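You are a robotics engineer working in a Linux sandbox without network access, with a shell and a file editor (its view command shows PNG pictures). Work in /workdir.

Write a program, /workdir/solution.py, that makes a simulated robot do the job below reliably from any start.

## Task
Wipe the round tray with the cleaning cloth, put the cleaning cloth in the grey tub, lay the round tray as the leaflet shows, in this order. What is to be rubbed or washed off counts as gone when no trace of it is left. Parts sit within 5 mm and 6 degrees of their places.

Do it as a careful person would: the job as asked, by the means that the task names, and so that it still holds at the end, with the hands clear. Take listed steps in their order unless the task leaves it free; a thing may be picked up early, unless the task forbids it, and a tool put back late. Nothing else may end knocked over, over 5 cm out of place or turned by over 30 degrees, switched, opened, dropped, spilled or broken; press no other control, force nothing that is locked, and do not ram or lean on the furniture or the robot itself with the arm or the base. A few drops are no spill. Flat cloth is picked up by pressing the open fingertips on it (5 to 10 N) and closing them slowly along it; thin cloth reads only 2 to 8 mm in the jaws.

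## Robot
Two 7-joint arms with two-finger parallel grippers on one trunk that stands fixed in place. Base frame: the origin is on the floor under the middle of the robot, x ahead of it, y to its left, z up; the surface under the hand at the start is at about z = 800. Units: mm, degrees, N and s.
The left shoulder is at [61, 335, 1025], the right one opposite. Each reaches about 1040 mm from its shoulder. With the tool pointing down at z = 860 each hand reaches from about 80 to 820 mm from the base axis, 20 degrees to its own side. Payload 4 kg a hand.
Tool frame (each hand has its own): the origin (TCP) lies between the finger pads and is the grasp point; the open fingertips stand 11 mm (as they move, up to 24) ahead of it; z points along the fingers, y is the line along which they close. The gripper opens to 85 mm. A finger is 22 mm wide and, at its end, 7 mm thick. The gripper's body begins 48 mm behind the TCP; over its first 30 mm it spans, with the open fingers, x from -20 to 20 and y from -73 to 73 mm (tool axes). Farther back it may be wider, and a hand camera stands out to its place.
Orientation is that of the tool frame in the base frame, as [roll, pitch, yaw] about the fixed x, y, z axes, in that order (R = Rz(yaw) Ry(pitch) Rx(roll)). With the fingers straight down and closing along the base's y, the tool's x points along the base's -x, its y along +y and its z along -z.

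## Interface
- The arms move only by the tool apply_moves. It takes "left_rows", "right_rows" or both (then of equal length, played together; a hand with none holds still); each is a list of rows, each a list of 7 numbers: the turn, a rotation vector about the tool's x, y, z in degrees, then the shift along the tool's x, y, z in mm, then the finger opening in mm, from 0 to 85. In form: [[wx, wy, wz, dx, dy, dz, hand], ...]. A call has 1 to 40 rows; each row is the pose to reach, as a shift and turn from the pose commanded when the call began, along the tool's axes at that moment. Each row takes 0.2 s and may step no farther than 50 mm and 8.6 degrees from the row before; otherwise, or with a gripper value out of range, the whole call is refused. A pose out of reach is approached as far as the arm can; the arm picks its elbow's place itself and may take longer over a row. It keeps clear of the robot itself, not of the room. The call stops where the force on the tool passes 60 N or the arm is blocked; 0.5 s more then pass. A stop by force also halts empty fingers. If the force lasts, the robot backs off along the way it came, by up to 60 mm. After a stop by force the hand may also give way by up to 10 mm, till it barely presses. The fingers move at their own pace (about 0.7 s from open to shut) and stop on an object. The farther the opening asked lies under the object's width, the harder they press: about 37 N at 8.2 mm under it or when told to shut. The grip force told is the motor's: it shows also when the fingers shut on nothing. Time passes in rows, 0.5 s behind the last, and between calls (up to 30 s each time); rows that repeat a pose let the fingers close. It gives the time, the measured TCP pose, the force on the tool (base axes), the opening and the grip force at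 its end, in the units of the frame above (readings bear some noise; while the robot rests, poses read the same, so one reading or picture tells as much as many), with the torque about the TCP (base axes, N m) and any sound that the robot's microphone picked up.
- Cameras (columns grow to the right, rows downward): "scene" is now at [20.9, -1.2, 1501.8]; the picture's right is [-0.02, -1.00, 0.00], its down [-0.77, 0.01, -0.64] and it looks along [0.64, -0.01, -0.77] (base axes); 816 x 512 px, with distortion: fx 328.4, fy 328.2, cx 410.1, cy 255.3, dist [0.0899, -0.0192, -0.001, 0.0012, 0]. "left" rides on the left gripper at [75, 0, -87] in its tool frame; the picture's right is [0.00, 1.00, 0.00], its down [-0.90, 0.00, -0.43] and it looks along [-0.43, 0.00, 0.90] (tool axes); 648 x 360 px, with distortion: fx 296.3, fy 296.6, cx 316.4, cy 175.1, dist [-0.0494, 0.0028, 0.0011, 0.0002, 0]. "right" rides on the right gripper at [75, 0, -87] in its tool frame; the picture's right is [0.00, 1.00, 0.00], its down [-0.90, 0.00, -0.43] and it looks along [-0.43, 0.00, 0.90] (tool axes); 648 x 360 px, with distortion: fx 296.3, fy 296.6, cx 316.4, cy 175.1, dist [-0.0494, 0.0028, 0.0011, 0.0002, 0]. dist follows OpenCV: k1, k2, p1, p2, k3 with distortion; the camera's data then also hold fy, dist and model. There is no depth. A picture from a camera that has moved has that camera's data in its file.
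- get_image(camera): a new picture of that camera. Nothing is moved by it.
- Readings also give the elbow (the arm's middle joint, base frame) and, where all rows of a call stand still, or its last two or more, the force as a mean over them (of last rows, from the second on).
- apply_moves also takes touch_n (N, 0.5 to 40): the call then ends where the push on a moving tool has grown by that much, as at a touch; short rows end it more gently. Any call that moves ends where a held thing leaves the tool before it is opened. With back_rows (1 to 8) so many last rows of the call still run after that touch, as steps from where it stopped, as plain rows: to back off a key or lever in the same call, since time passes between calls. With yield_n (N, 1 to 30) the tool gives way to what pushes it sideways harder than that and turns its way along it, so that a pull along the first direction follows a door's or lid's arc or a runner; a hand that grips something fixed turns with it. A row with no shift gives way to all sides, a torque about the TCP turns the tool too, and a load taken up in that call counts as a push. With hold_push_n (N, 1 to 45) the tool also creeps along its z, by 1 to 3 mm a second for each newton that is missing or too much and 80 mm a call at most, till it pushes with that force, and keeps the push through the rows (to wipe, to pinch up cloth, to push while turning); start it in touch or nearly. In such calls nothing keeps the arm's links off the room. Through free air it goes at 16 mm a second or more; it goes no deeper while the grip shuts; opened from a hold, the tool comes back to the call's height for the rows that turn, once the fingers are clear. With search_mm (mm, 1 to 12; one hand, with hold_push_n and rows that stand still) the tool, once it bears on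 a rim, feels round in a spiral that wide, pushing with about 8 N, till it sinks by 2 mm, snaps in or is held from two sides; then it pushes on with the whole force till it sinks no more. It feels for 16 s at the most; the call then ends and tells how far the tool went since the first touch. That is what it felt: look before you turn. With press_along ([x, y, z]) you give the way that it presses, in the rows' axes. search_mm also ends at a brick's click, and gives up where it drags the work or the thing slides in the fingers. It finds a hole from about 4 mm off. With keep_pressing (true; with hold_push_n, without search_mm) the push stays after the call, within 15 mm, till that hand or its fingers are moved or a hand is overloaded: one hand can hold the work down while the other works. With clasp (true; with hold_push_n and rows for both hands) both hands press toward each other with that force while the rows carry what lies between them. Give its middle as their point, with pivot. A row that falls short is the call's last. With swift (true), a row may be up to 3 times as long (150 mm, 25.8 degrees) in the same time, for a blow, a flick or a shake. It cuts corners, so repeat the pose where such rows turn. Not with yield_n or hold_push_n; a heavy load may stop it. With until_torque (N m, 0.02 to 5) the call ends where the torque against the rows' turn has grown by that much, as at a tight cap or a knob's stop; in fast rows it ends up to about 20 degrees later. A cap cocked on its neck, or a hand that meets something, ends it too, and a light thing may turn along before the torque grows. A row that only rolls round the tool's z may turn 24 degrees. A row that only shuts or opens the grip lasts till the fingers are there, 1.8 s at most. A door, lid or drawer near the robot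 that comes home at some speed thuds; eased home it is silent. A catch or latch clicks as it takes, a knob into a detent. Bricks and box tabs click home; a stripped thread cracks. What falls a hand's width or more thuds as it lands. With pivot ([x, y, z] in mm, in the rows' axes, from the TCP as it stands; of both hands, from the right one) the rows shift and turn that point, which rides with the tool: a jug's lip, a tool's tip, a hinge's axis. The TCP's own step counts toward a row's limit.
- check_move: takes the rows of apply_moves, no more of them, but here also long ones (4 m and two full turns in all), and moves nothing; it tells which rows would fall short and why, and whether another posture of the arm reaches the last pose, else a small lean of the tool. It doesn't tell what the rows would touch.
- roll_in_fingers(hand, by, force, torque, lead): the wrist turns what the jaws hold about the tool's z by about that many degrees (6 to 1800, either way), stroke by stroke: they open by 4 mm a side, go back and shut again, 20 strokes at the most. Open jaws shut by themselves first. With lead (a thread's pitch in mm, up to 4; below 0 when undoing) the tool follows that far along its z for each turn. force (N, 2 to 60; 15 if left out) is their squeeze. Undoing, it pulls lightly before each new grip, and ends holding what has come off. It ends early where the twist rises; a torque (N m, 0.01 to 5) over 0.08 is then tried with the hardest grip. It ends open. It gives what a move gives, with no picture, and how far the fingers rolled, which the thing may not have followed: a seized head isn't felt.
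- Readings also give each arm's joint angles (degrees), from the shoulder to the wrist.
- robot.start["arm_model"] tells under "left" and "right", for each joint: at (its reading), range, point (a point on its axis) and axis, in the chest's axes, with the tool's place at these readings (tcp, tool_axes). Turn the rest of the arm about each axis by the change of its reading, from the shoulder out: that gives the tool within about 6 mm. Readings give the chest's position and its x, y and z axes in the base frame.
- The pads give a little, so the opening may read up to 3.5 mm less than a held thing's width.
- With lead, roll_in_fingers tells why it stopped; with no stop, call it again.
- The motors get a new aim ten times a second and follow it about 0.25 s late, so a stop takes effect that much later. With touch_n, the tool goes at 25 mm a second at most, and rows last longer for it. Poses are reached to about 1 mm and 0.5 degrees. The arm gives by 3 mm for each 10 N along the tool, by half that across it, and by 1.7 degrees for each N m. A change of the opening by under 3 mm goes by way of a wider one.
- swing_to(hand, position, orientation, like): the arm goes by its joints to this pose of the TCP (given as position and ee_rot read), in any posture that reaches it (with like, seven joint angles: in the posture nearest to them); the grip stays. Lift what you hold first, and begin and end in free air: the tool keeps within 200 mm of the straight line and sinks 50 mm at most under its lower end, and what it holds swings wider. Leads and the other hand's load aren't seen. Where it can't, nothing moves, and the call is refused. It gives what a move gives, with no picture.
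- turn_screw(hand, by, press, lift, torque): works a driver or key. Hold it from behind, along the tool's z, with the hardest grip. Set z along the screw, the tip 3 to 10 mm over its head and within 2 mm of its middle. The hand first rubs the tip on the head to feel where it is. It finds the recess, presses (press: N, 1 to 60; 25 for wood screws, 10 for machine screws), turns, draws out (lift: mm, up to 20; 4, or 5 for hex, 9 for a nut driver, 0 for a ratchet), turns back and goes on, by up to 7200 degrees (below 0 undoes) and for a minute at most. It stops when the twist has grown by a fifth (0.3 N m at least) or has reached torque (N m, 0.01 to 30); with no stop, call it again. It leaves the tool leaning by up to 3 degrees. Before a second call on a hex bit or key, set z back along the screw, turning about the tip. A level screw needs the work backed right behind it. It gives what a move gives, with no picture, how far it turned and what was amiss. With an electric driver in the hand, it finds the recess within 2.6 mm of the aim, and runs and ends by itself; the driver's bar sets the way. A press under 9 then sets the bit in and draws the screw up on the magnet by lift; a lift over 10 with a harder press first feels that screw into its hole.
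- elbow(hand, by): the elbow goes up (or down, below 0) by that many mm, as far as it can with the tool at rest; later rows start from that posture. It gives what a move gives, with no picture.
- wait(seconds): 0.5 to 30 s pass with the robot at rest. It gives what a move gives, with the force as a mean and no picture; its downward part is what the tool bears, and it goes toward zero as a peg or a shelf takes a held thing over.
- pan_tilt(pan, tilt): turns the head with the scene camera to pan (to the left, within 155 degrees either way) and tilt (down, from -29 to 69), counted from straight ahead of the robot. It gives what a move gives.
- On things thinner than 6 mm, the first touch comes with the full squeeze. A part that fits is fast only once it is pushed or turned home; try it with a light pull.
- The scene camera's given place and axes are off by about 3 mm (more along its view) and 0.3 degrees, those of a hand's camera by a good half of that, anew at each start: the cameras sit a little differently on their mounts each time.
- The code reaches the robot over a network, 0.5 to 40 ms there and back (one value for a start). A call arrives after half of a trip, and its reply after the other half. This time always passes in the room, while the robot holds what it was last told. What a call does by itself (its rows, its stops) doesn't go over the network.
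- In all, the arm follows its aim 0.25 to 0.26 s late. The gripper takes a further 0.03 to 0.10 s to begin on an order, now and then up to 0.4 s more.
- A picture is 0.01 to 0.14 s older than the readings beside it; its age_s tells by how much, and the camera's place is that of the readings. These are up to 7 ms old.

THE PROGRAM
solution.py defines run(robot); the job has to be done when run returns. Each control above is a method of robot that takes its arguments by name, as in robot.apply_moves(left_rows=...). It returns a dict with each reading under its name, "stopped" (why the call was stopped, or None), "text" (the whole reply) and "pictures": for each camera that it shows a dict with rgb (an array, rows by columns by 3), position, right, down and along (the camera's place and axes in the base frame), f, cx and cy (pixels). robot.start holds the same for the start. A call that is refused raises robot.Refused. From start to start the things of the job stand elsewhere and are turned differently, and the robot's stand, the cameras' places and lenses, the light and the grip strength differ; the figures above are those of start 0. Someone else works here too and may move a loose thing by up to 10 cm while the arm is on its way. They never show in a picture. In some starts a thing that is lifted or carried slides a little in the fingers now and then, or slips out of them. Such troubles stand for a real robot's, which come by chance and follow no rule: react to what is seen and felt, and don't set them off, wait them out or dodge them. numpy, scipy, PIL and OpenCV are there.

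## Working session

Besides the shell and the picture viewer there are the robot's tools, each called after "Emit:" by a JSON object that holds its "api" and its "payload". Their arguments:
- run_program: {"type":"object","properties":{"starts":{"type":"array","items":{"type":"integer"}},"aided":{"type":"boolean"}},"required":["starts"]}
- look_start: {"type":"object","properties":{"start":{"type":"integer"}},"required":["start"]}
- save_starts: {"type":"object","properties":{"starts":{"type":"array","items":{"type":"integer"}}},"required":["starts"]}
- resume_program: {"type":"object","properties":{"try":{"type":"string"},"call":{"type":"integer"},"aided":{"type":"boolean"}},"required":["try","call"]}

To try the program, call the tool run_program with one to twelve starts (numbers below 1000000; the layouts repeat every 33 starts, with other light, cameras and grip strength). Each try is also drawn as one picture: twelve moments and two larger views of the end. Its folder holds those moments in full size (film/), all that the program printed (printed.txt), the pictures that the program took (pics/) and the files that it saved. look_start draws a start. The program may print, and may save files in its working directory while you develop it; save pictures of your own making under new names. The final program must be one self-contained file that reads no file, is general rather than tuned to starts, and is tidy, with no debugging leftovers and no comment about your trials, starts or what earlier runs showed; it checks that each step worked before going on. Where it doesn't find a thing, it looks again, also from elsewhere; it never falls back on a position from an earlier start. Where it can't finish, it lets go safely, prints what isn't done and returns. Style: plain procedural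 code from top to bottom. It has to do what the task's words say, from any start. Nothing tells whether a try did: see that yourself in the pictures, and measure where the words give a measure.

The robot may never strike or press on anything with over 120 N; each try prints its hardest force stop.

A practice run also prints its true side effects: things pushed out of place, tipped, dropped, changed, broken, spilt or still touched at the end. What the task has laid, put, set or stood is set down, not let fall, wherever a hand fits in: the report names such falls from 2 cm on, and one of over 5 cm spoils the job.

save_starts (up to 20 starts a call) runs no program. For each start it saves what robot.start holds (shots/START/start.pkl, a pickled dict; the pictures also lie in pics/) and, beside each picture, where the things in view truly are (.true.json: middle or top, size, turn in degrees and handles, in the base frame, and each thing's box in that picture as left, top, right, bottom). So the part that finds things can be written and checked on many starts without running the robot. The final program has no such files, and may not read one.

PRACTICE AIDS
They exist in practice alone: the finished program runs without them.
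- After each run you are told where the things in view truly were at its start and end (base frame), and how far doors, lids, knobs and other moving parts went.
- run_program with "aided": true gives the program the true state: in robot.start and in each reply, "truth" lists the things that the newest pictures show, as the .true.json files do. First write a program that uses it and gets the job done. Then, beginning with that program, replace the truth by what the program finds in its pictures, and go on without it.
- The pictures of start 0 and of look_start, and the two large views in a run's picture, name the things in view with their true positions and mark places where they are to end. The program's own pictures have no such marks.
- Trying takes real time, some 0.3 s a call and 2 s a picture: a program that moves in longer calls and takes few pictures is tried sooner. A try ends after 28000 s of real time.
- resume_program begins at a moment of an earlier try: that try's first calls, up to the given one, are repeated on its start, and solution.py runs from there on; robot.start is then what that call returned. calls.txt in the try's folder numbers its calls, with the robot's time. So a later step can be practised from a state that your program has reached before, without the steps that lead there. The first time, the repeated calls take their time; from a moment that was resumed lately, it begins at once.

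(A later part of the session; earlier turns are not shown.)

```bash
cd /workdir; sed -n 1,420p solution.py
```

```text
"""Wipe the round tray, put the cloth in the grey tub and lay the tray as the leaflet shows."""
from itertools import product

import cv2
import numpy as np
from scipy import fft
from scipy.ndimage import map_coordinates
from scipy.sparse import csgraph, csr_matrix
from scipy.spatial import cKDTree
from scipy.spatial.transform import Rotation

UP = np.array([0.0, 0.0, 1.0])
COUNTER = 800.0
CAMERA = np.array([75.0, 0.0, -87.0])
SHOULDER = {"left": np.array([61.0, 335.0, 1025.0]), "right": np.array([61.0, -335.0, 1025.0])}

# Weights on log(R, G, B): an edge counts where this mix falls from the inside to the outside.
# Glare on the steel can outshine the white parts, so a CONTRAST edge counts either way.
DARK, CONTRAST = (-0.33, -0.33, -0.33), (0.33, 0.33, 0.33)
TEAL, NOT_TEAL = (-2.0, 1.3, 0.7), (2.0, -1.3, -0.7)
LEMON, GOLD = (-1.4, 2.3, -0.8), (0.3, 0.7, -1.0)
RED, BLUE, PINK = (2.4, -2.0, -0.3), (-1.0, -0.2, 1.2), (1.0, -1.6, 0.6)
FAINT, CLEAR = 0.35, 0.55

# Half length, half width, corner radius and height of each kind of thing.
SHAPE = {
    "tray": (151, 151, 151, 30), "steel": (185, 100, 12, 14), "tub": (105, 75, 14, 55),
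    "coaster": (31.3, 31.3, 31.3, 11.3), "beaker": (28.8, 28.8, 28.8, 88), "jar": (27, 27, 27, 60),
    "lid": (27, 27, 27, 31), "dish": (40, 28, 7, 12.7), "soap": (30, 20, 3, 22),
}
BEAKER_TAPER = 4.3
# The edges that a thing shows: inset from its outline, height over its foot, colour.
EDGES = {
    "tray": [(1.5, 29, DARK)],
    "steel": [(0, 13, BLUE)],
    "tub": [(0, 55, BLUE), (3.5, 55, DARK)],
    "coaster": [(0.2, 11, CONTRAST), (3.6, 11, DARK)],
    "beaker": [(0, 88, TEAL), (3, 88, NOT_TEAL)],
    "jar": [(0, 60, CONTRAST), (3.5, 60, DARK)],
    "lid": [(-0.2, 10.5, RED), (19, 30, GOLD)],
    "dish": [(0, 12.7, CONTRAST), (4, 12.7, DARK)],
    "soap": [(0.2, 19.5, LEMON)],
}
# Ways to grip a part: offset along the closing line, that line's direction in the part's frame, width,
# height of the contact and of the fingertips. The narrow ones pinch a wall.
GRIPS = {
    "coaster": [(0, None, 62.6, 7, 2), (28.5, None, 5.5, 9, 5.7), (-28.5, None, 5.5, 9, 5.7)],
    "beaker": [(0, None, 57.6, 84, 62)],
    "jar": [(0, None, 54, 45, 26)],
    "lid": [(0, None, 17.7, 23, 13)],
    "soap": [(0, 90, 40, 17, 11), (0, 0, 60, 17, 11)],
    "dish": [(0, 90, 56, 8, 2), (38, 0, 4, 9, 5.7), (-38, 0, 4, 9, 5.7), (26, 90, 4, 9, 5.7), (-26, 90, 4, 9, 5.7)],
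}
FALLEN_GRIPS = [(0, None, 55.5, 62, 49), (0, None, 53.5, 44, 31), (0, None, 56.5, 76, 63), (0, None, 52, 26, 13)]
# The leaflet's plan, stage by stage: kind and place from the round tray's middle.
LEAFLET = [
    [("jar", -50, -55), ("coaster", 50, -46), ("coaster", 50, 46), ("dish", -50, 40)],
    [("lid", -50, -55), ("beaker", 50, -46), ("beaker", 50, 46), ("soap", -50, 40)],
]
LEAFLET_YAW = -90.0
# What a part rests on when it is laid, and how far over that thing's foot.
RESTS_ON = {"lid": "jar", "soap": "dish", "beaker": "coaster"}
SEAT = {"lid": 52.7, "soap": 5.0, "beaker": 5.0}
PARTS = ["lid", "soap", "beaker", "beaker", "dish", "jar", "coaster", "coaster"]
FLOOR = {"tray": 5.0, "steel": 4.0, "tub": 4.0}
TRAVEL = 940.0
PARK = {"left": np.array([330.0, 640.0, 1120.0, 0.0, 18.0]), "right": np.array([470.0, -470.0, 1080.0, -15.0, 0.0])}


# ---------------------------------------------------------------- geometry

def about_z(yaw):
    return Rotation.from_euler("z", yaw, degrees=True).as_matrix()


def wrap(angle, period=360.0):
    return (angle + period / 2) % period - period / 2


def is_round(kind):
    return SHAPE[kind][0] == SHAPE[kind][2]


def thing(kind, foot, yaw=0.0, lean=(0, 0, 0)):
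    """The foot is the middle of a thing's underside, its lean a rotation vector; an upset thing leans or is perched."""
    return dict(kind=kind, foot=np.array(foot, float), yaw=float(yaw), lean=np.array(lean, float), upset=False)


def axes_of(item):
    return Rotation.from_rotvec(item["lean"], degrees=True).as_matrix() @ about_z(item["yaw"])


def has_fallen(item):
    return item["kind"] == "beaker" and np.linalg.norm(item["lean"]) > 55


def leaning(item):
    """The heading toward which a thing leans."""
    return np.degrees(np.arctan2(-item["lean"][0], item["lean"][1]))


def on_its_side(middle, heading):
    """A beaker that lies with its mouth toward a heading."""
    beaker = thing("beaker", middle, 0, about_z(heading) @ [0, 87, 0])
    return dict(beaker, foot=middle - axes_of(beaker) @ UP * SHAPE["beaker"][3] / 2, upset=True)


def top_of(item):
    """The middle of the edge by which a thing is mainly seen."""
    return item["foot"] + axes_of(item) @ UP * EDGES[item["kind"]][0][1]


def middle_of(item):
    return (item["foot"] + top_of(item)) / 2


def outline(kind, inset=0.0, count=64):
    """Points along a thing's outline in its own frame, and their outward normals."""
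    a, b, r = SHAPE[kind][:3]
    if is_round(kind):
        t = np.linspace(0, 2 * np.pi, count, endpoint=False)
        normals = np.c_[np.cos(t), np.sin(t), 0 * t]
        return normals * (r - inset), normals
    points, normals = [], []
    for along, out, half, far in ((0, 1, a, b), (1, 0, b, a)):
        for s in np.linspace(r - half, half - r, round(count / 2 * half / (a + b))):
            for side in (-1, 1):
                normals.append(side * np.eye(3)[out])
                points.append(s * np.eye(3)[along] + (far - inset) * normals[-1])
    return np.array(points), np.array(normals)


def skin(item):
    """Points on a thing's underside and round its top."""
    edge = outline(item["kind"], count=32)[0]
    return item["foot"] + np.r_[edge, edge[::2] / 2, edge[::2] + SHAPE[item["kind"]][3] * UP] @ axes_of(item).T


def beside(item, points):
    """Level distance of points from a thing's outline, below zero inside it."""
    (a, b, r, height), middle, yaw = SHAPE[item["kind"]], item["foot"], item["yaw"]
    if has_fallen(item):
        a, r, middle, yaw = height / 2, 0, middle_of(item), leaning(item)
    q = np.abs((points - middle) @ about_z(yaw))[..., :2] - [a - r, b - r]
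    return np.linalg.norm(np.maximum(q, 0), axis=-1) + np.minimum(q.max(axis=-1), 0) - r


def apart(item, other):
    """Level distance between two things."""
    return np.linalg.norm((item["foot"] - other["foot"])[:2])


def askew(item, other):
    """The turn between two things, as far as their shape shows it."""
    return 0.0 if is_round(item["kind"]) else wrap(item["yaw"] - other["yaw"], 180)


def mismatch(item, other):
    """The shift in mm or the turn in degrees between two things, whichever is more."""
    return max(apart(item, other), abs(askew(item, other)))


def fingertip(opening):
    """How far the fingertips stand ahead of the TCP."""
    return np.interp(opening, [10, 25, 40, 55, 70, 85], [24.2, 23.8, 22.5, 20.1, 16.3, 11.0])


def finger_sections(opening):
    """Cuts through one finger from its tip back: half width, inner and outer side, z."""
    tip, inner = fingertip(opening), opening / 2
    return np.array([(11, inner, inner + 7, tip), (11, inner, inner + 13, tip - 7),
                     (14, inner, inner + 16, tip - 39), (15, inner - 3, inner + 34, tip - 45),
                     (20, 0, 68, -85)])


# ---------------------------------------------------------------- seeing

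def project(view, points):
    """Pixel columns and rows of points in the base frame."""
    q = (points - view["position"]) @ view["axes"].T
    x, y = q[..., 0] / np.maximum(q[..., 2], 1), q[..., 1] / np.maximum(q[..., 2], 1)
    k1, k2, p1, p2, k3 = view["dist"]
    r2 = np.minimum(x * x + y * y, 3)
    gain = 1 + r2 * (k1 + r2 * (k2 + r2 * k3))
    return (view["f"] * (x * gain + 2 * p1 * x * y + p2 * (r2 + 2 * x * x)) + view["cx"],
            view["fy"] * (y * gain + p1 * (r2 + 2 * y * y) + 2 * p2 * x * y) + view["cy"])


def make_view(picture, tool=None, shift=(0, 0, 0)):
    """A picture ready for matching; "free" marks the pixels that the fingers do not hide."""
    u, _, v = np.linalg.svd(np.array([picture["right"], picture["down"], picture["along"]], float))
    view = {key: picture[key] for key in ("f", "cx", "cy")}
    view.update(axes=u @ v, position=np.array(picture["position"], float) + shift,
                fy=picture.get("fy", picture["f"]), dist=picture.get("dist", [0] * 5))
    view["log"] = cv2.GaussianBlur(np.log(np.asarray(picture["rgb"], np.float32) + 20), (0, 0), 0.6)
    free = np.zeros(view["log"].shape[:2], np.uint8)
    free[3:-3, 3:-3] = 1
    if tool is not None:
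        cuts = finger_sections(tool["width"])
        for side in (-1, 1):
            for pair in (cuts[:3], cuts[2:4], [cuts[3], (18, 25, 68, -55)]):
                corners = np.array([(sx * x, side * y, z) for x, y0, y1, z in pair
                                    for y in (y0, y1) for sx in (-1, 1)])
                pixels = np.transpose(project(view, tool["at"] + corners @ tool["axes"].T))
                cv2.fillConvexPoly(free, cv2.convexHull(pixels.astype(np.int32)), 0)
        free = cv2.erode(free, np.ones((7, 7), np.uint8))
    view["free"] = free.astype(np.float32)
    return view


def mix(view, colour):
    if colour not in view:
        view[colour] = view["log"] @ np.float32(colour)
    return view[colour]


def plan_grid(middle, half, step):
    xs, ys = (np.arange(-round(h / step), round(h / step) + 1) * step for h in half)
    return np.stack(np.meshgrid(middle[0] + xs, middle[1] + ys, [0.0], indexing="ij"), -1)[:, :, 0]


def from_above(view, image, grid, z):
    """The picture as it would lie on the level plane at height z."""
    u, v = project(view, grid + z * UP)
    return cv2.remap(image, u.astype(np.float32), v.astype(np.float32), cv2.INTER_LINEAR)


def search(kind, views, middle, half, z, count=1):
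    """The places within middle +- half where the views best show a thing of this kind."""
    size = SHAPE[kind][0] if is_round(kind) else np.hypot(*SHAPE[kind][:2])
    step = 1.5 if size < 60 else 3.0
    pad = int(size / step) + 2
    grid = plan_grid(middle, np.add(half, pad * step), step)
    padded = [fft.next_fast_len(n) for n in grid.shape[:2]]
    inner = np.s_[:grid.shape[0] - 2 * pad, :grid.shape[1] - 2 * pad]

    def stencil(inset, yaw, power):
        points, normals = (p @ about_z(yaw).T for p in outline(kind, inset, 160))
        marks = np.zeros(padded, np.complex64)
        values = (-normals[:, 0] - 1j * normals[:, 1]) ** power if power else 1
        np.add.at(marks, tuple(np.round(points[:, :2] / step + pad).astype(int).T), values)
        return fft.fft2(marks).conj() / len(points) / len(EDGES[kind])

    slopes, seen = [], 0
    for view in views:
        pixel = np.linalg.norm(view["position"] - [*middle[:2], z]) / view["f"]
        slopes.append([])
        for inset, height, colour in EDGES[kind]:
            image = cv2.GaussianBlur(mix(view, colour), (0, 0), max(0.3, 0.4 * step / pixel))
            flat, free = (from_above(view, i, grid, z + height) for i in (image, view["free"]))
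            dx, dy = np.gradient(flat * np.float32(max(1, pixel / step)))
            slope = (dx + 1j * dy) / np.sqrt(dx * dx + dy * dy + 0.03 ** 2)
            slopes[-1].append(fft.fft2(free * slope ** (1 + (colour == CONTRAST)), padded))
            seen = seen + fft.ifft2(fft.fft2(free, padded) * stencil(inset, 0, 0)).real[inner]
    yaws = [0.0] if is_round(kind) else np.arange(-180, 0, np.degrees(2.5 * step / size))
    slack = cv2.getStructuringElement(cv2.MORPH_ELLIPSE, (2 * round(4.5 / step) + 1,) * 2)
    maps = []
    for yaw in yaws:
        stencils = [stencil(inset, yaw, 1 + (colour == CONTRAST)) for inset, _, colour in EDGES[kind]]
        matches = [fft.ifft2(sum(f * s for f, s in zip(fields, stencils))).real[inner] for fields in slopes]
        maps.append(sum(0.2 * m + 0.8 * cv2.dilate(m.copy(), slack) for m in matches))
    best = np.max(maps, axis=0) / np.maximum(cv2.dilate(seen, slack), 0.5 if len(views) == 1 else 1.3)
    turn, grid, found = np.argmax(maps, axis=0), grid[pad:-pad, pad:-pad], []
    for _ in range(count):
        cell = np.unravel_index(best.argmax(), best.shape)
        found.append(dict(thing(kind, grid[cell] + z * UP, yaws[turn[cell]]), score=float(best[cell])))
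        best[np.linalg.norm(grid - grid[cell], axis=2) < 25] = -1
    return found


def edges_seen(item, eyes):
    """Colour, points and outward normals of the edges that show from the eyes, in the frame of a thing's top."""
    kind = item["kind"]
    if has_fallen(item):
        facing = eyes * [1, 1, 0] / np.linalg.norm(eyes[..., :2], axis=-1, keepdims=True)
        sideways, t = np.cross(UP, facing), np.linspace(-0.9, 0.9, 16)[:, None]
        arc = facing * np.sqrt(1 - t * t) + sideways * t
        lines = [((1 - t) / 2, side * sideways, side * sideways) for side in (-1, 1)]
        lines += [(1, arc, -UP), (0, arc, UP)]
        return [(TEAL, out * (SHAPE[kind][0] - BEAKER_TAPER * depth) - UP * SHAPE[kind][3] * depth, normals)
                for depth, out, normals in lines]
    edges = []
    for inset, height, colour in EDGES[kind]:
        points, normals = outline(kind, inset, 72)
        if colour == LEMON:  # a block's outline runs along its foot on the sides that face the camera
            height = np.where(((eyes - points) * normals).sum(axis=2, keepdims=True) > 0, 3, height)
        edges.append((colour, points + (height - EDGES[kind][0][1]) * UP, normals))
    return edges


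def edge_scores(item, views, changes, gap):
    """How well the edges fit for each change (x, y, z, lean about x, lean about y, yaw) of a thing."""
    leaned = Rotation.from_rotvec(item["lean"] + changes[:, 3:] * [1, 1, 0], degrees=True)
    turns = (leaned * Rotation.from_rotvec(np.outer(item["yaw"] + changes[:, 5], UP), degrees=True)).as_matrix()
    places = top_of(item) + changes[:, None, :3]
    total, seen = 0, 0
    for view in views:
        step = gap * np.linalg.norm(view["position"] - top_of(item)) / view["f"]
        edges = edges_seen(item, (view["position"] - places) @ turns)
        for colour, points, normals in edges:
            pairs = np.reshape([-step, step], (2, 1, 1, 1)) * normals + points
            u, v = project(view, pairs @ turns.transpose(0, 2, 1) + places)
            inside, outside = map_coordinates(mix(view, colour), [v, u], order=1)
            free = map_coordinates(view["free"], [v[1], u[1]], order=1)
            fall = np.tanh((inside - outside) / 0.25)
            total = total + (np.maximum(fall, -0.6 * fall * (colour == CONTRAST)) * free).mean(axis=1)
            seen = seen + free.mean(axis=1)
    return total / np.maximum(seen, 0.3 * len(edges))


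def changed(item, change):
    """A thing after such a change, which turns it about the middle of its top."""
    result = thing(item["kind"], item["foot"], item["yaw"] + change[5], item["lean"] + [*change[3:5], 0])
    result["foot"] += top_of(item) + change[:3] - top_of(result)
    return result


def refine(item, views, spread):
    """Fit a thing's edges closely; spread gives the doubt in x, y, z, lean about x and y, and yaw."""
    spread = np.array(spread, float) * [1, 1, 1, 1, 1, not is_round(item["kind"])] + 1e-4
    random = np.random.default_rng(0)
    mean, cover = np.zeros(6), np.eye(6)
    for gap in np.geomspace(2.0, 0.9, 14):
        draws = random.multivariate_normal(mean, cover, 240)
        merit = edge_scores(item, views, draws * spread, gap) - 0.002 * (draws ** 2).sum(axis=1)
        best = draws[np.argsort(-merit)[:30]]
        cover = 0.3 * cover + 0.7 * (best - mean).T @ (best - mean) / len(best)
        mean = best.mean(axis=0)
    return dict(changed(item, mean * spread), score=float(edge_scores(item, views, mean[None] * spread, 1.2)[0]))


def fit_freely(guesses, views):
    """The best fit near any of the guesses, with height and lean left free."""
    random, starts = np.random.default_rng(0), []
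    for guess in guesses:
        changes = random.normal(size=(3000, 6)) * [3.5, 3.5, 5, 22, 22, 10 * (not is_round(guess["kind"]))]
        scores = edge_scores(guess, views, changes, 2.2)
        starts += [(scores[index], changed(guess, changes[index])) for index in np.argsort(-scores)[:2]]
    fits = [refine(start, views, (2, 2, 3.5, 7, 7, 4)) for _, start in sorted(starts, key=lambda pair: -pair[0])[:4]]
    return refine(best_of(fits), views, (1, 1, 1.5, 4, 4, 2))


def search_fallen(views, spots):
    """The best fit of a beaker on its side, about the one among the spots that is most teal in all views."""
    teal = np.full(len(spots), np.inf)
    for view in views:
        image = cv2.GaussianBlur(mix(view, TEAL) - np.median(mix(view, TEAL)), (0, 0), 4)
        shade, free = (map_coordinates(i, project(view, spots)[::-1], order=1) for i in (image, view["free"]))
        teal = np.where(free > 0.9, np.minimum(teal, shade), teal)
    middle = spots[np.nan_to_num(teal, posinf=0).argmax()]
    shifts, guesses = np.random.default_rng(0).normal(size=(500, 6)) * [13, 13, 8, 0, 0, 0], []
    for beaker in [on_its_side(middle, heading) for heading in range(0, 360, 20)]:
        scores = edge_scores(beaker, views, shifts, 5)
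        guesses.append(dict(changed(beaker, shifts[scores.argmax()]), score=scores.max()))
    index = np.argmax([guess["score"] for guess in guesses])
    return dict(fit_freely([guesses[index], guesses[index - len(guesses) // 2]], views), upset=True)


def best_of(fits):
    return max(fits, key=lambda fit: fit["score"])


def along_ray(item, view, z):
    """The thing's foot if it stands at height z and still shows at the same spot in the view."""
    ray = top_of(item) - view["position"]
    return item["foot"] + ray * (z - item["foot"][2]) / ray[2]


# ---------------------------------------------------------------- moving
# A pose is (x, y, z, heading, tilt): the heading is the side the camera is on, the tilt swings the fingers to it.

def tool_axes(pose):
    return Rotation.from_euler("xyz", pose[..., [4, 4, 3]] * [0, -1, 1] + [180, 0, 0], degrees=True).as_matrix()


def at_height(pose, z):
    return np.r_[pose[:2], z, pose[3:]]


def raised(pose, by):
    return at_height(pose, pose[2] + by)


def bearing(hand, point):
    return np.degrees(np.arctan2(point[..., 1] - SHOULDER[hand][1], point[..., 0] - SHOULDER[hand][0]))


def in_reach(hand, pose, nearest=280):
    stretch = np.linalg.norm(pose[..., :3] - 309.5 * tool_axes(pose)[..., 2] - SHOULDER[hand], axis=-1)
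    return (nearest < stretch) & (stretch < 712) & (np.abs(pose[..., 3] - bearing(hand, pose)) < 120)


def note(job, reply):
    for hand in SHOULDER:
        if hand + "_position" in reply:
            arm = job[hand]
            axes = Rotation.from_euler("xyz", reply[hand + "_ee_rot"], degrees=True).as_matrix()
            heading = arm["pose"][3] + wrap(np.degrees(np.arctan2(axes[0, 1], -axes[1, 1])) - arm["pose"][3])
            arm.update(at=np.array(reply[hand + "_position"], float), axes=axes, width=reply[hand + "_width"])
            arm["pose"] = np.r_[arm["at"], heading, np.degrees(np.arcsin(axes[2, 0]))]
    return reply.get("stopped")


def move(job, hand, stops, step=45.0, rest=0, **options):
    """Go through the stops along straight lines; gives the reason if the arm was stopped."""
    arm = job[hand]
    poses = [arm["pose"]]
    for stop in stops:
        way = stop - poses[-1]
        count = int(max(np.linalg.norm(way[:3]) / step, np.linalg.norm(way[3:]) / 7.5)) + 1
        poses += list(poses[-1] + np.outer(np.arange(1, count + 1) / count, way))
    poses = poses[1:] + poses[-1:] * rest
    for batch in np.array_split(poses, (len(poses) + 23) // 24):
        rows = np.c_[Rotation.from_matrix(arm["axes"].T @ tool_axes(batch)).as_rotvec(degrees=True),
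                     (batch[:, :3] - arm["at"]) @ arm["axes"]]
        lead = int(max(np.linalg.norm(rows[0, :3]) / 8.5, np.linalg.norm(rows[0, 3:]) / 49)) + 1
        rows = [[*row, arm["opening"]] for row in np.r_[np.outer(np.arange(1, lead) / lead, rows[0]), rows].tolist()]
        arm["pose"][3] = batch[len(batch) // 2][3]
        stopped = note(job, job["robot"].apply_moves(**{hand + "_rows": rows}, **options))
        if stopped:
```

```bash
cd /workdir; sed -n 420,900p solution.py
```

```text
        if stopped:
            return stopped
        if np.linalg.norm(arm["pose"] - batch[-1]) > 20 and "hold_push_n" not in options:
            return "the arm fell short"
    return None


def settle(job, hand, pose):
    """Take out what error is left after a move."""
    for _ in range(2):
        error = job[hand]["pose"] - pose
        if np.abs(error[:3]).max() < 1.1 and np.abs(error[3:]).max() < 0.7 or move(job, hand, [pose], touch_n=6):
            return


def set_opening(job, hand, *openings, **options):
    rows = [[0.0] * 6 + [float(opening)] for opening in np.clip(openings, 0, 85)]
    job[hand]["opening"] = rows[-1][6]
    return note(job, job["robot"].apply_moves(**{hand + "_rows": rows}, **options))


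def let_go(job, hand, opening):
    job[hand]["load"] = None
    set_opening(job, hand, *np.linspace(job[hand]["width"], opening, 3)[1:], opening)
    move(job, hand, [raised(job[hand]["pose"], 40)], step=15)


def set_out(job, hand, pose, opening):
    """Lift an empty hand over the top of everything on the counter, with the other one out of its way."""
    arm, other = job[hand], "left" if hand == "right" else "right"
    if pose is not PARK[hand] and np.linalg.norm(job[other]["at"] - PARK[other][:3]) > 150:
        park(job, other)
    if arm["at"][2] < TRAVEL - 15:
        move(job, hand, [at_height(arm["pose"], TRAVEL)])
    arm["opening"] = float(opening)


def swing(job, hand, pose):
    """Take an empty hand to a high pose by the joints, which also brings the arm into its plain posture."""
    arm, side, ahead = job[hand], 1 if hand == "right" else -1, float(bearing(hand, pose))
    set_out(job, hand, pose, 85)
    move(job, hand, [np.r_[0.7 * arm["at"][:2] + 0.3 * pose[:2], max(arm["at"][2], 1040), arm["pose"][3:]]])
    posture = [side * ahead, 25, 0, 80, 0, 70, side * (float(pose[3]) - ahead)]
    angles = Rotation.from_matrix(tool_axes(pose)).as_euler("xyz", degrees=True).tolist()
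    try:
        reply = job["robot"].swing_to(hand=hand, position=pose[:3].tolist(), orientation=angles, like=posture)
        arm["pose"][3] = pose[3]
        note(job, reply)
    except job["robot"].Refused:
        move(job, hand, [pose])


def travel(job, hand, pose, opening=85.0):
    """Take an empty hand to a pose from above; false if it does not get there."""
    above = at_height(pose, max(pose[2], TRAVEL))
    for _ in range(2):
        set_out(job, hand, pose, opening)
        if not move(job, hand, [above], rest=1) and np.linalg.norm(job[hand]["pose"] - above) < 8:
            return pose[2] >= TRAVEL or not move(job, hand, [pose], touch_n=4)
        swing(job, hand, PARK[hand])
    return False


def park(job, hand):
    if np.linalg.norm(job[hand]["pose"] - PARK[hand]) > 10:
        swing(job, hand, PARK[hand])


def snap(job, camera):
    picture = job["robot"].get_image(camera=camera)["pictures"][camera]
    if camera == "scene":
        return make_view(picture, shift=job["scene shift"])
    arm = job[camera]
    return make_view(picture, arm, arm["axes"] @ arm["camera shift"])


def viewpoint(hand, point, distance, turn=0.0):
    """A pose from which the hand's camera looks down on a point, with the wrist well off the shoulder if it can be."""
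    stances = (20, 20), (10, 0), (0, -30), (30, 50), (40, 100), (0, -90), (50, 150)
    for nearest, (tilt, back) in product((370, 280), stances):
        pose = np.r_[point[:2], point[2] + distance, bearing(hand, point) + turn, tilt]
        pose[:3] -= tool_axes(pose) @ CAMERA + about_z(pose[3]) @ [back, 0, 0]
        pose[2] = max(pose[2], TRAVEL)
        if in_reach(hand, pose, nearest):
            return pose
    return None


def look_at(job, hand, point, distance=235.0, turn=0.0):
    for other_way in (0, 45, -45):
        pose = viewpoint(hand, point, distance, turn + other_way)
        if pose is not None and travel(job, hand, pose):
            return snap(job, hand)
    raise RuntimeError(f"the {hand} hand cannot look at {np.round(point)}")


# ---------------------------------------------------------------- planning

def hand_points(opening):
    """Points on the outside of the hand, in the tool frame."""
    cuts = finger_sections(opening)
    cuts = np.concatenate([np.linspace(a, b, n) for a, b, n in zip(cuts, cuts[1:], (2, 5, 2, 5))])
    points = [(sx * x, side * y, z) for x, y0, y1, z in cuts for y in np.linspace(y0, y1, 3)
              for sx in (-1, -0.33, 0.33, 1) for side in (-1, 1)]
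    for x0, x1, y, z in ((-20, 20, 22, -48), (-55, -20, 15, -82), (62, 97, 14, -84), (-38, 38, 38, -100),
                         (-45, 77, 50, -142), (-45, 45, 45, -190)):
        points += [(x, side * y, z) for x in np.linspace(x0, x1, 4) for side in (-1, 0, 1)]
    return np.array(points)


def gaps_to(item, points):
    """How far points are beside a thing, and how far over it; trays and the tub are hollow."""
    top = skin(item)[:, 2].max() if has_fallen(item) else item["foot"][2] + SHAPE[item["kind"]][3]
    out, over = beside(item, points), points[..., 2] - top
    if item["kind"] == "tray":
        over = over - np.minimum(out + 5, 0)
    if item["kind"] in FLOOR:
        out = np.maximum(out, -out - {"tray": 30, "steel": 5, "tub": 12}[item["kind"]])
    return out, over


def clearance(things, points):
    return min([30.0] + [np.maximum(*gaps_to(item, points)).min() for item in things])


def others(job, part, place):
    """What stands in the way at a place: all but the part itself and what it rests on there."""
    return [job[kind] for kind in FLOOR] + [
        other for other in job["parts"] if other is not part and other is not support(job, place)]


def grip_pose(item, grip, heading, tilt):
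    """The hand's pose for a grip; the tilt counts from the thing's own upright."""
    offset, _, width, contact, tips = grip
    upright, slant = axes_of(item)[:, 2], np.radians(min(abs(tilt), 45))
    pose = np.r_[item["foot"] + contact * upright, heading,
                 tilt - np.degrees(np.arctan2(upright @ about_z(heading)[:, 0], upright[2]))]
    _, across, ahead = tool_axes(pose).T
    reach = (contact - tips - 11 * np.sin(slant)) / np.cos(slant) - fingertip(width)
    pose[:3] += offset * (across - upright * (across @ upright)) + reach * ahead
    return pose


def rate_poses(job, hand, part, place, grip, heading, tilt):
    """Merit, clearance, pose and opening for the hand that holds the part at a place."""
    pose = grip_pose(place, grip, heading, tilt)
    top = max(TRAVEL, pose[2] - place["foot"][2] + COUNTER + 115)
    if not (-48 < pose[4] < 58 and in_reach(hand, pose) and in_reach(hand, at_height(pose, top))):
        return []
    if abs(tilt) > 30 and ((skin(place) - pose[:3]) @ tool_axes(pose)[:, 2]).min() < -45:
        return []
    axes, near = tool_axes(pose), [item for item in others(job, part, place) if beside(item, pose[:3]) < 170]
    failures = sum(np.linalg.norm((pose - failed) * [1, 1, 1, 0.4, 1]) < 12 for failed in job["failed grips"])
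    cost = ((heading - bearing(hand, pose)) / 80) ** 2 + 4 * failures + 40 * abs(axes[:, 1] @ axes_of(place)[:, 2])
    clear, rated = 30.0, []
    for gap in (3, 5.5, 9):
        opening = min(85.0, grip[2] + 2 * gap)
        clear = min(clear, clearance(near, pose[:3] + hand_points(opening) @ axes.T))
        if clear > 1:
            merit = min(clear, 7) + 2 * min(clear, 3) + 0.4 * min(clear, gap) + 0.03 * clear - cost
            rated.append((merit, clear, pose, opening))
    return rated


def best_pose(job, hand, part, place, grip, side, tilt, turns=(0,)):
    """The best rated way to have the part in this grip at a place, or None."""
    rated, ahead = [], bearing(hand, place["foot"])
    all_round = leaning(place) + np.arange(0, 360, 180 if has_fallen(place) else 12)
    for turned in [dict(place, yaw=place["yaw"] + turn) for turn in turns]:
        for heading in all_round if side is None else [turned["yaw"] + grip[1] + side]:
            rated += rate_poses(job, hand, part, turned, grip, ahead + wrap(heading - ahead), tilt)
    return max(rated, key=lambda rating: rating[0], default=None)


def plan_transfer(job, hand, part, goal):
    """The best way for one hand to take a part to a goal, or None."""
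    best, kind = None, part["kind"]
    if clearance(others(job, part, goal), skin(goal)) < 1:
        return None
    for grip in FALLEN_GRIPS if has_fallen(part) else GRIPS[kind]:
        pinch = grip[2] < 10
        cost = 10 * (pinch or has_fallen(goal)) + has_fallen(part) * abs(grip[3] - 50) / 8
        tilts = np.outer([-1, 1], [35, 45, 57, 72, 90, 108, 125]).flat if has_fallen(part) else (0, 8, 15, 22, 30)
        for side, tilt in product([None] if is_round(kind) else [90, -90], (0, 6) if pinch else tilts):
            take = best_pose(job, hand, part, part, grip, side, tilt)
            put = take and best_pose(job, hand, part, goal, grip, side, tilt, (0, 180) if kind == "dish" else (0,))
            if put:
                merit = take[0] + put[0] - max(abs(take[2][4]), abs(put[2][4])) / 10 - cost
                if best is None or merit > best["merit"]:
                    best = dict(merit=merit, clear=min(take[1], put[1]), hand=hand, part=part, goal=goal, grip=grip,
                                tilt=tilt, take=take[2], wide=take[3], put=put[2], loose=put[3])
    return best


def in_basin(job, points, margin):
    """The basin is an oval to the left of the round tray."""
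    offsets = (points - job["tray"]["foot"])[..., :2] - [60, 400]
    return np.linalg.norm(offsets / np.add([200, 245], margin), axis=-1) < 1


def overlap(plan):
    """How far the fingers reach down over the part, and so how far it can slide without leaving them."""
    return min(SHAPE[plan["part"]["kind"]][3] - plan["grip"][4], 36)


def plan_route(job, plan, start, end, extra):
    """Stops from one pose to over another that keep the held part low, round tall things and off the basin."""
    part, take, steel = plan["part"], plan["take"], job["steel"]["foot"]
    margin = max(14, overlap(plan) + 4) + extra
    corners = np.array([start[:2], end[:2], steel[:2] - 60, steel[:2] + [150, 130]])
    spots = plan_grid((corners.min(axis=0) + corners.max(axis=0)) / 2, np.ptp(corners, axis=0) / 2 + 12, 12)
    spots = np.r_[[start[:2], end[:2]], spots.reshape(-1, 3)[:, :2]]
    gone, left = (np.linalg.norm(spots - pose[:2], axis=1) + 0.1 for pose in (start, end))
    poses = start + np.outer(gone / (gone + left), end - start)
    poses[:, :3] = np.c_[spots, np.zeros(len(spots))]
    held = (skin(part) - take[:3]) @ tool_axes(take)
    points = poses[:, None, :3] + np.r_[held, hand_points(plan["grip"][2])] @ tool_axes(poses).transpose(0, 2, 1)
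    hang, wide = -points[..., 2].min(axis=1), np.minimum(14 + extra, 0.8 + 0.3 * np.minimum(gone, left))
    poses[:, 2] = COUNTER + FLOOR["tray"] + margin + hang
    risk = 1.0 + 50 * in_basin(job, poses[:, :3], 35) + 20 * (beside(job["tub"], poses[:, :3]) < 10)
    for item in [job[kind] for kind in FLOOR] + [other for other in job["parts"] if other is not part]:
        near = beside(item, poses[:, :3]) < 150
        out, over = gaps_to(item, points[near])
        poses[near, 2] = np.maximum(poses[near, 2], np.where(out < wide[near, None], margin - over, 0).max(axis=1))
        risk[near] += 3 * (out[:, :len(held)].min(axis=1) < 0)
    risk += ((poses[:, 2] - hang - COUNTER - margin + 14) / 25) ** 2 + 1000 * ~in_reach(plan["hand"], poses)
    a, b = cKDTree(spots).query_pairs(28, output_type="ndarray").T
    costs = (np.linalg.norm(spots[a] - spots[b], axis=1) + 2) * np.maximum(risk[a], risk[b])
    onward = csgraph.dijkstra(csr_matrix((costs, (a, b)), shape=(len(spots),) * 2), False, 1, True)[1]
    chain = [0]
    while chain[-1] != 1:
        chain.append(onward[chain[-1]])
    stops = poses[chain]
    way = np.r_[0, np.cumsum(np.linalg.norm(np.diff(stops[:, :2], axis=0), axis=1))]
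    stops[:, 2] = (stops[:, 2] - np.maximum(np.abs(way - way[:, None]) - 28, 0)).max(axis=1)
    return [*stops, at_height(end, max(end[2], stops[-1, 2]))]


def roomy_spots(job, size):
    """The roomiest spots on the steel tray for a thing of this radius."""
    steel = job["steel"]
    spots = plan_grid((0, 0), np.array(SHAPE["steel"][:2]) - size - 20, 8).reshape(-1, 3)
    spots = steel["foot"] + spots @ about_z(steel["yaw"]).T + FLOOR["steel"] * UP
    room = np.min([beside(item, spots) for item in job["parts"]] + [8 - 2 * beside(steel, spots) - size], axis=0) - size
    worth = np.where(room > 10, np.minimum(room, 45) - np.linalg.norm(spots - SHOULDER["right"], axis=1) / 40, -100)
    chosen = []
    while len(chosen) < 5 and worth.max() > -100:
        chosen.append(spots[worth.argmax()])
        worth[np.linalg.norm(spots - chosen[-1], axis=1) < 45] = -100
    return chosen


def free_places(job, part):
    """Places for setting a part down in between; a fallen beaker may also be laid down the other way round."""
    size = SHAPE[part["kind"]][0]
    yaws = [0] if is_round(part["kind"]) else LEAFLET_YAW + np.array([0, 45, -45, 90, -90])
    places = [thing(part["kind"], spot, yaw) for spot in roomy_spots(job, size) for yaw in yaws]
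    if has_fallen(part):
        places += [on_its_side(spot + (size - BEAKER_TAPER / 2) * UP, bearing("right", spot) + turn)
                   for spot in roomy_spots(job, size + 9) for turn in (90, -90, 135, -135, 55, -55)]
    return places


def plan_relay(job, part, goal=None):
    """The best way to set a part aside where the right hand can take it on to its goal, or at least stand it up."""
    best, floor = None, COUNTER + FLOOR["steel"]
    for place in free_places(job, part):
        kept = dict(part)
        part.update(place)
        upright = thing(part["kind"], np.r_[middle_of(place)[:2], floor], place["yaw"])
        onward = plan_transfer(job, "right", part, goal or upright)
        part.update(kept)
        for hand in ("right", "left") if onward else ():
            plan = plan_transfer(job, hand, part, place)
            if plan:
                plan.update(merit=plan["merit"] + onward["merit"], clear=min(plan["clear"], onward["clear"]))
                best = plan if best is None or plan["merit"] > best["merit"] else best
        if best and best["clear"] > 6:
            break
    return best


def plan_freeing(job, part):
    """Set an upset part aside, or first the neighbours that keep the hand from it, from the tallest down."""
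    near = [other for other in job["parts"] if other is not part and beside(part, other["foot"]) < 75]
    steps, plan = [], plan_relay(job, part)
    for other in sorted(near, key=lambda item: -top_of(item)[2]):
        step = plan is None and on_top(job, other) is None and plan_relay(job, other)
        if step:
            steps.append(step)
            job = dict(job, parts=[step["goal"] if item is other else item for item in job["parts"]])
            plan = plan_relay(job, part)
    return plan and (steps + [plan])[0]


def plan_next(job, goals, spare):
    """Choose the next transfer: straight to a goal if it can be, else a relay, else clear a neighbour away."""
    pairs = [(part, goal) for goal in goals for part in spare if part["kind"] == goal["kind"]]
    pairs.sort(key=lambda pair: apart(*pair) if apart(*pair) < 30 else 30)
    for part in [part for part in spare if part["upset"]] + [on_top(job, part) for part, _ in pairs]:
        plan = part and plan_freeing(job, part)
        if plan:
            return plan
    best = None
    for relay in (False, True):
        for part, goal in pairs:
            plan = plan_relay(job, part, goal) if relay else plan_transfer(job, "right", part, goal)
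            if plan and (best is None or plan["clear"] > best["clear"]):
                best = plan
                if best["clear"] > 4:
                    return best
        if best and best["clear"] > 2:
            return best
    for part, goal in pairs:
        for other in sorted(spare, key=lambda item: beside(item, part["foot"])):
            if other is not part and min(beside(other, part["foot"]), beside(other, goal["foot"])) < 80:
                plan = plan_relay(job, other)
                if plan:
                    return plan
    return best


# ---------------------------------------------------------------- finding things

def support(job, item):
    """The part that a thing rests on at its place, or None."""
    kind = RESTS_ON.get(item["kind"])
    return next((part for part in job["parts"] if part["kind"] == kind and apart(part, item) < 12), None)


def on_top(job, part):
    """The part that rests on this one, or None."""
    return next((other for other in job["parts"] if support(job, other) is part), None)


def on_tray(job, item):
    return beside(job["tray"], item["foot"]) < 0


def level(job, item):
    """The height at which a part's foot rests at its place."""
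    if support(job, item) is not None:
        return support(job, item)["foot"][2] + SEAT[item["kind"]]
    return COUNTER + max([FLOOR[kind] for kind in FLOOR if beside(job[kind], item["foot"]) < 0], default=0)


def in_view(view, item):
    """The share of a thing's top edge that the picture can show."""
    u, v = project(view, item["foot"] + outline(item["kind"])[0] @ about_z(item["yaw"]).T + SHAPE[item["kind"]][3] * UP)
    return map_coordinates(view["free"], [v, u], order=1).mean()


def confirm(job, part, view):
    """Fit a known part anew in a close view; gives how well it shows there, or 0 if it is gone."""
    if part["upset"]:
        score = refine(part, [view], (1, 1, 1, 1, 1, 1))["score"]
        return score if score > FAINT else 0
    rough = search(part["kind"], [view], part["foot"], (12, 12), part["foot"][2])[0]
    if rough["score"] < CLEAR:
        return rough["score"] if rough["score"] > FAINT and apart(rough, part) < 6 else 0
    fine = refine(rough, [view], (1.5, 1.5, 2, 0, 0, 2))
    part.update(foot=along_ray(fine, view, level(job, fine)), yaw=part["yaw"] + askew(fine, part))
    return rough["score"]


def all_there(job, view):
    """Whether the parts off the round tray still stand where they were, as far as the view looks down on them."""
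    rays = [(part, part["foot"] - view["position"]) for part in job["parts"] if not on_tray(job, part)]
    seen = [part for part, ray in rays if np.hypot(*ray[:2]) < -ray[2] and in_view(view, part) > 0.6]
    return job["just surveyed"] or all(confirm(job, dict(part), view) for part in seen)


def follow(item, view):
    """A tray or the tub as the view shows it, at its old place or near it; None if it does not show."""
    guesses = [item] + search(item["kind"], [view], item["foot"], (110, 110), COUNTER, 3)
    fine = best_of(refine(guess, [view], (5, 5, 0, 0, 0, 1.5)) for guess in guesses)
    return fine if fine["score"] > 0.45 else None


def may_lean(job, part):
    """Whether a part overlaps a rim or another part, or may sit cocked on what carries it."""
    base = support(job, part)
    if base is not None:
        return part["kind"] == "lid" or apart(part, base) > 4
    return clearance(others(job, part, part), skin(part)) < -0.5


def measure_freely(job, hand, part, view):
    """Fit a part's height and lean too, in views from three sides; false if it does not show."""
    spots = [part["foot"] + about_z(bearing(hand, part["foot"])) @ [-45, side, 0] for side in (-65, 65)]
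    views = [view] + [look_at(job, hand, spot) for spot in spots if viewpoint(hand, spot, 235) is not None]
    if has_fallen(part):
        best = search_fallen(views, middle_of(part)[None])
    else:
        heights = level(job, part) + np.arange(0, 20 if support(job, part) else 60, 8)
        guesses = [search(part["kind"], views, along_ray(part, view, z), (15, 15), z)[0] for z in heights]
        best = fit_freely(sorted(guesses, key=lambda guess: -guess["score"])[:3], views)
    if best["score"] < 0.44 or best["foot"][2] < COUNTER - 6:
        return False
    if np.linalg.norm(best["lean"]) > 6 or abs(best["foot"][2] - level(job, best)) > 6:
        best["upset"] = True
    else:
        best = thing(best["kind"], np.r_[best["foot"][:2], level(job, best)], best["yaw"])
    part.update(best, yaw=part["yaw"] + askew(best, part))
    return True


def rule_out(job, part):
    job["parts"] = [other for other in job["parts"] if other is not part]
    job["ruled out"].append(part)


def look_closely(job, hand, part):
    """Look down on a part and fit it anew; gives the view, or None if the part is gone."""
    view = look_at(job, hand, part["foot"])
    plain = not part["upset"] and confirm(job, part, view) >= CLEAR and not may_lean(job, part)
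    if plain or measure_freely(job, hand, part, view):
        return view
    part.update(thing(part["kind"], along_ray(part, view, level(job, part)), part["yaw"]))
    if confirm(job, part, view) >= CLEAR:
        return view
    rule_out(job, part)
    return None


def make_sure(job, parts):
    """Look closely at parts, to rule out those that were seen by mistake."""
    for part in parts:
        hand = next((hand for hand in ("right", "left") if viewpoint(hand, part["foot"], 235) is not None), None)
        if hand is None:
            rule_out(job, part)
        else:
            look_closely(job, hand, part)


def in_line(view, item, other):
    """Whether a view shows a thing's top just where it shows the top or the foot of another."""
    ray = top_of(item) - view["position"]
    misses = np.cross(ray / np.linalg.norm(ray), np.array([top_of(other), other["foot"]]) - view["position"])
    return np.linalg.norm(misses, axis=1).min() < 14


def find_again(job, hand, part, spot):
    """Look for a part round the spot where the hand let go of it or lost it; false if it is not there."""
    view = look_at(job, hand, spot, 290)
    known = [other for other in job["parts"] if other is not part and other["kind"] != RESTS_ON.get(part["kind"])]
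    heights = COUNTER + np.array([4, 22, 57 if part["kind"] == "lid" else 38])
    found = [item for z in heights for item in search(part["kind"], [view], spot, (100, 100), z, 4)]
    found = [item for item in found if not any(in_line(view, item, other) for other in known)]
    fits = [fit_freely([item], [view]) for item in sorted(found, key=lambda item: -item["score"])[:4]]
    fits = [fit for fit in fits if np.linalg.norm(fit["lean"]) < 50]
    if fits:
        part.update(best_of(fits), upset=True)
    return look_closely(job, hand, part) is not None


def read_print(soap, view):
    """Set the soap's yaw so that its print reads upright: the upper line of it is the bolder one."""
    grid = soap["foot"] + plan_grid((0, 0), (23, 14), 0.5) @ about_z(soap["yaw"]).T
    flat = from_above(view, mix(view, DARK), grid, SHAPE["soap"][3])
    ink = (flat - cv2.morphologyEx(flat, cv2.MORPH_OPEN, np.ones((15, 15), np.uint8))).mean(axis=0)
    if ink[8:28].sum() > ink[29:49].sum():
        soap["yaw"] += 180


def look_at_tray(job):
    return look_at(job, "right", job["tray"]["foot"], 335)


def find_tray(job):
    """Find the round tray from the head, then closely from the right hand."""
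    for pan in (None, -15, 15, 0):
        park(job, "right")
        if pan is not None:
            note(job, job["robot"].pan_tilt(pan=pan, tilt=48))
        for rough in search("tray", [snap(job, "scene")], (650, 0), (300, 550), COUNTER, 2):
            if rough["score"] > 0.5 and viewpoint("right", rough["foot"], 335) is not None:
                job["tray"] = follow(rough, look_at(job, "right", rough["foot"], 335))
                if job["tray"]:
                    if apart(job["tray"], rough) < 15:
                        job["scene shift"] = job["scene shift"] + job["tray"]["foot"] - rough["foot"]
```

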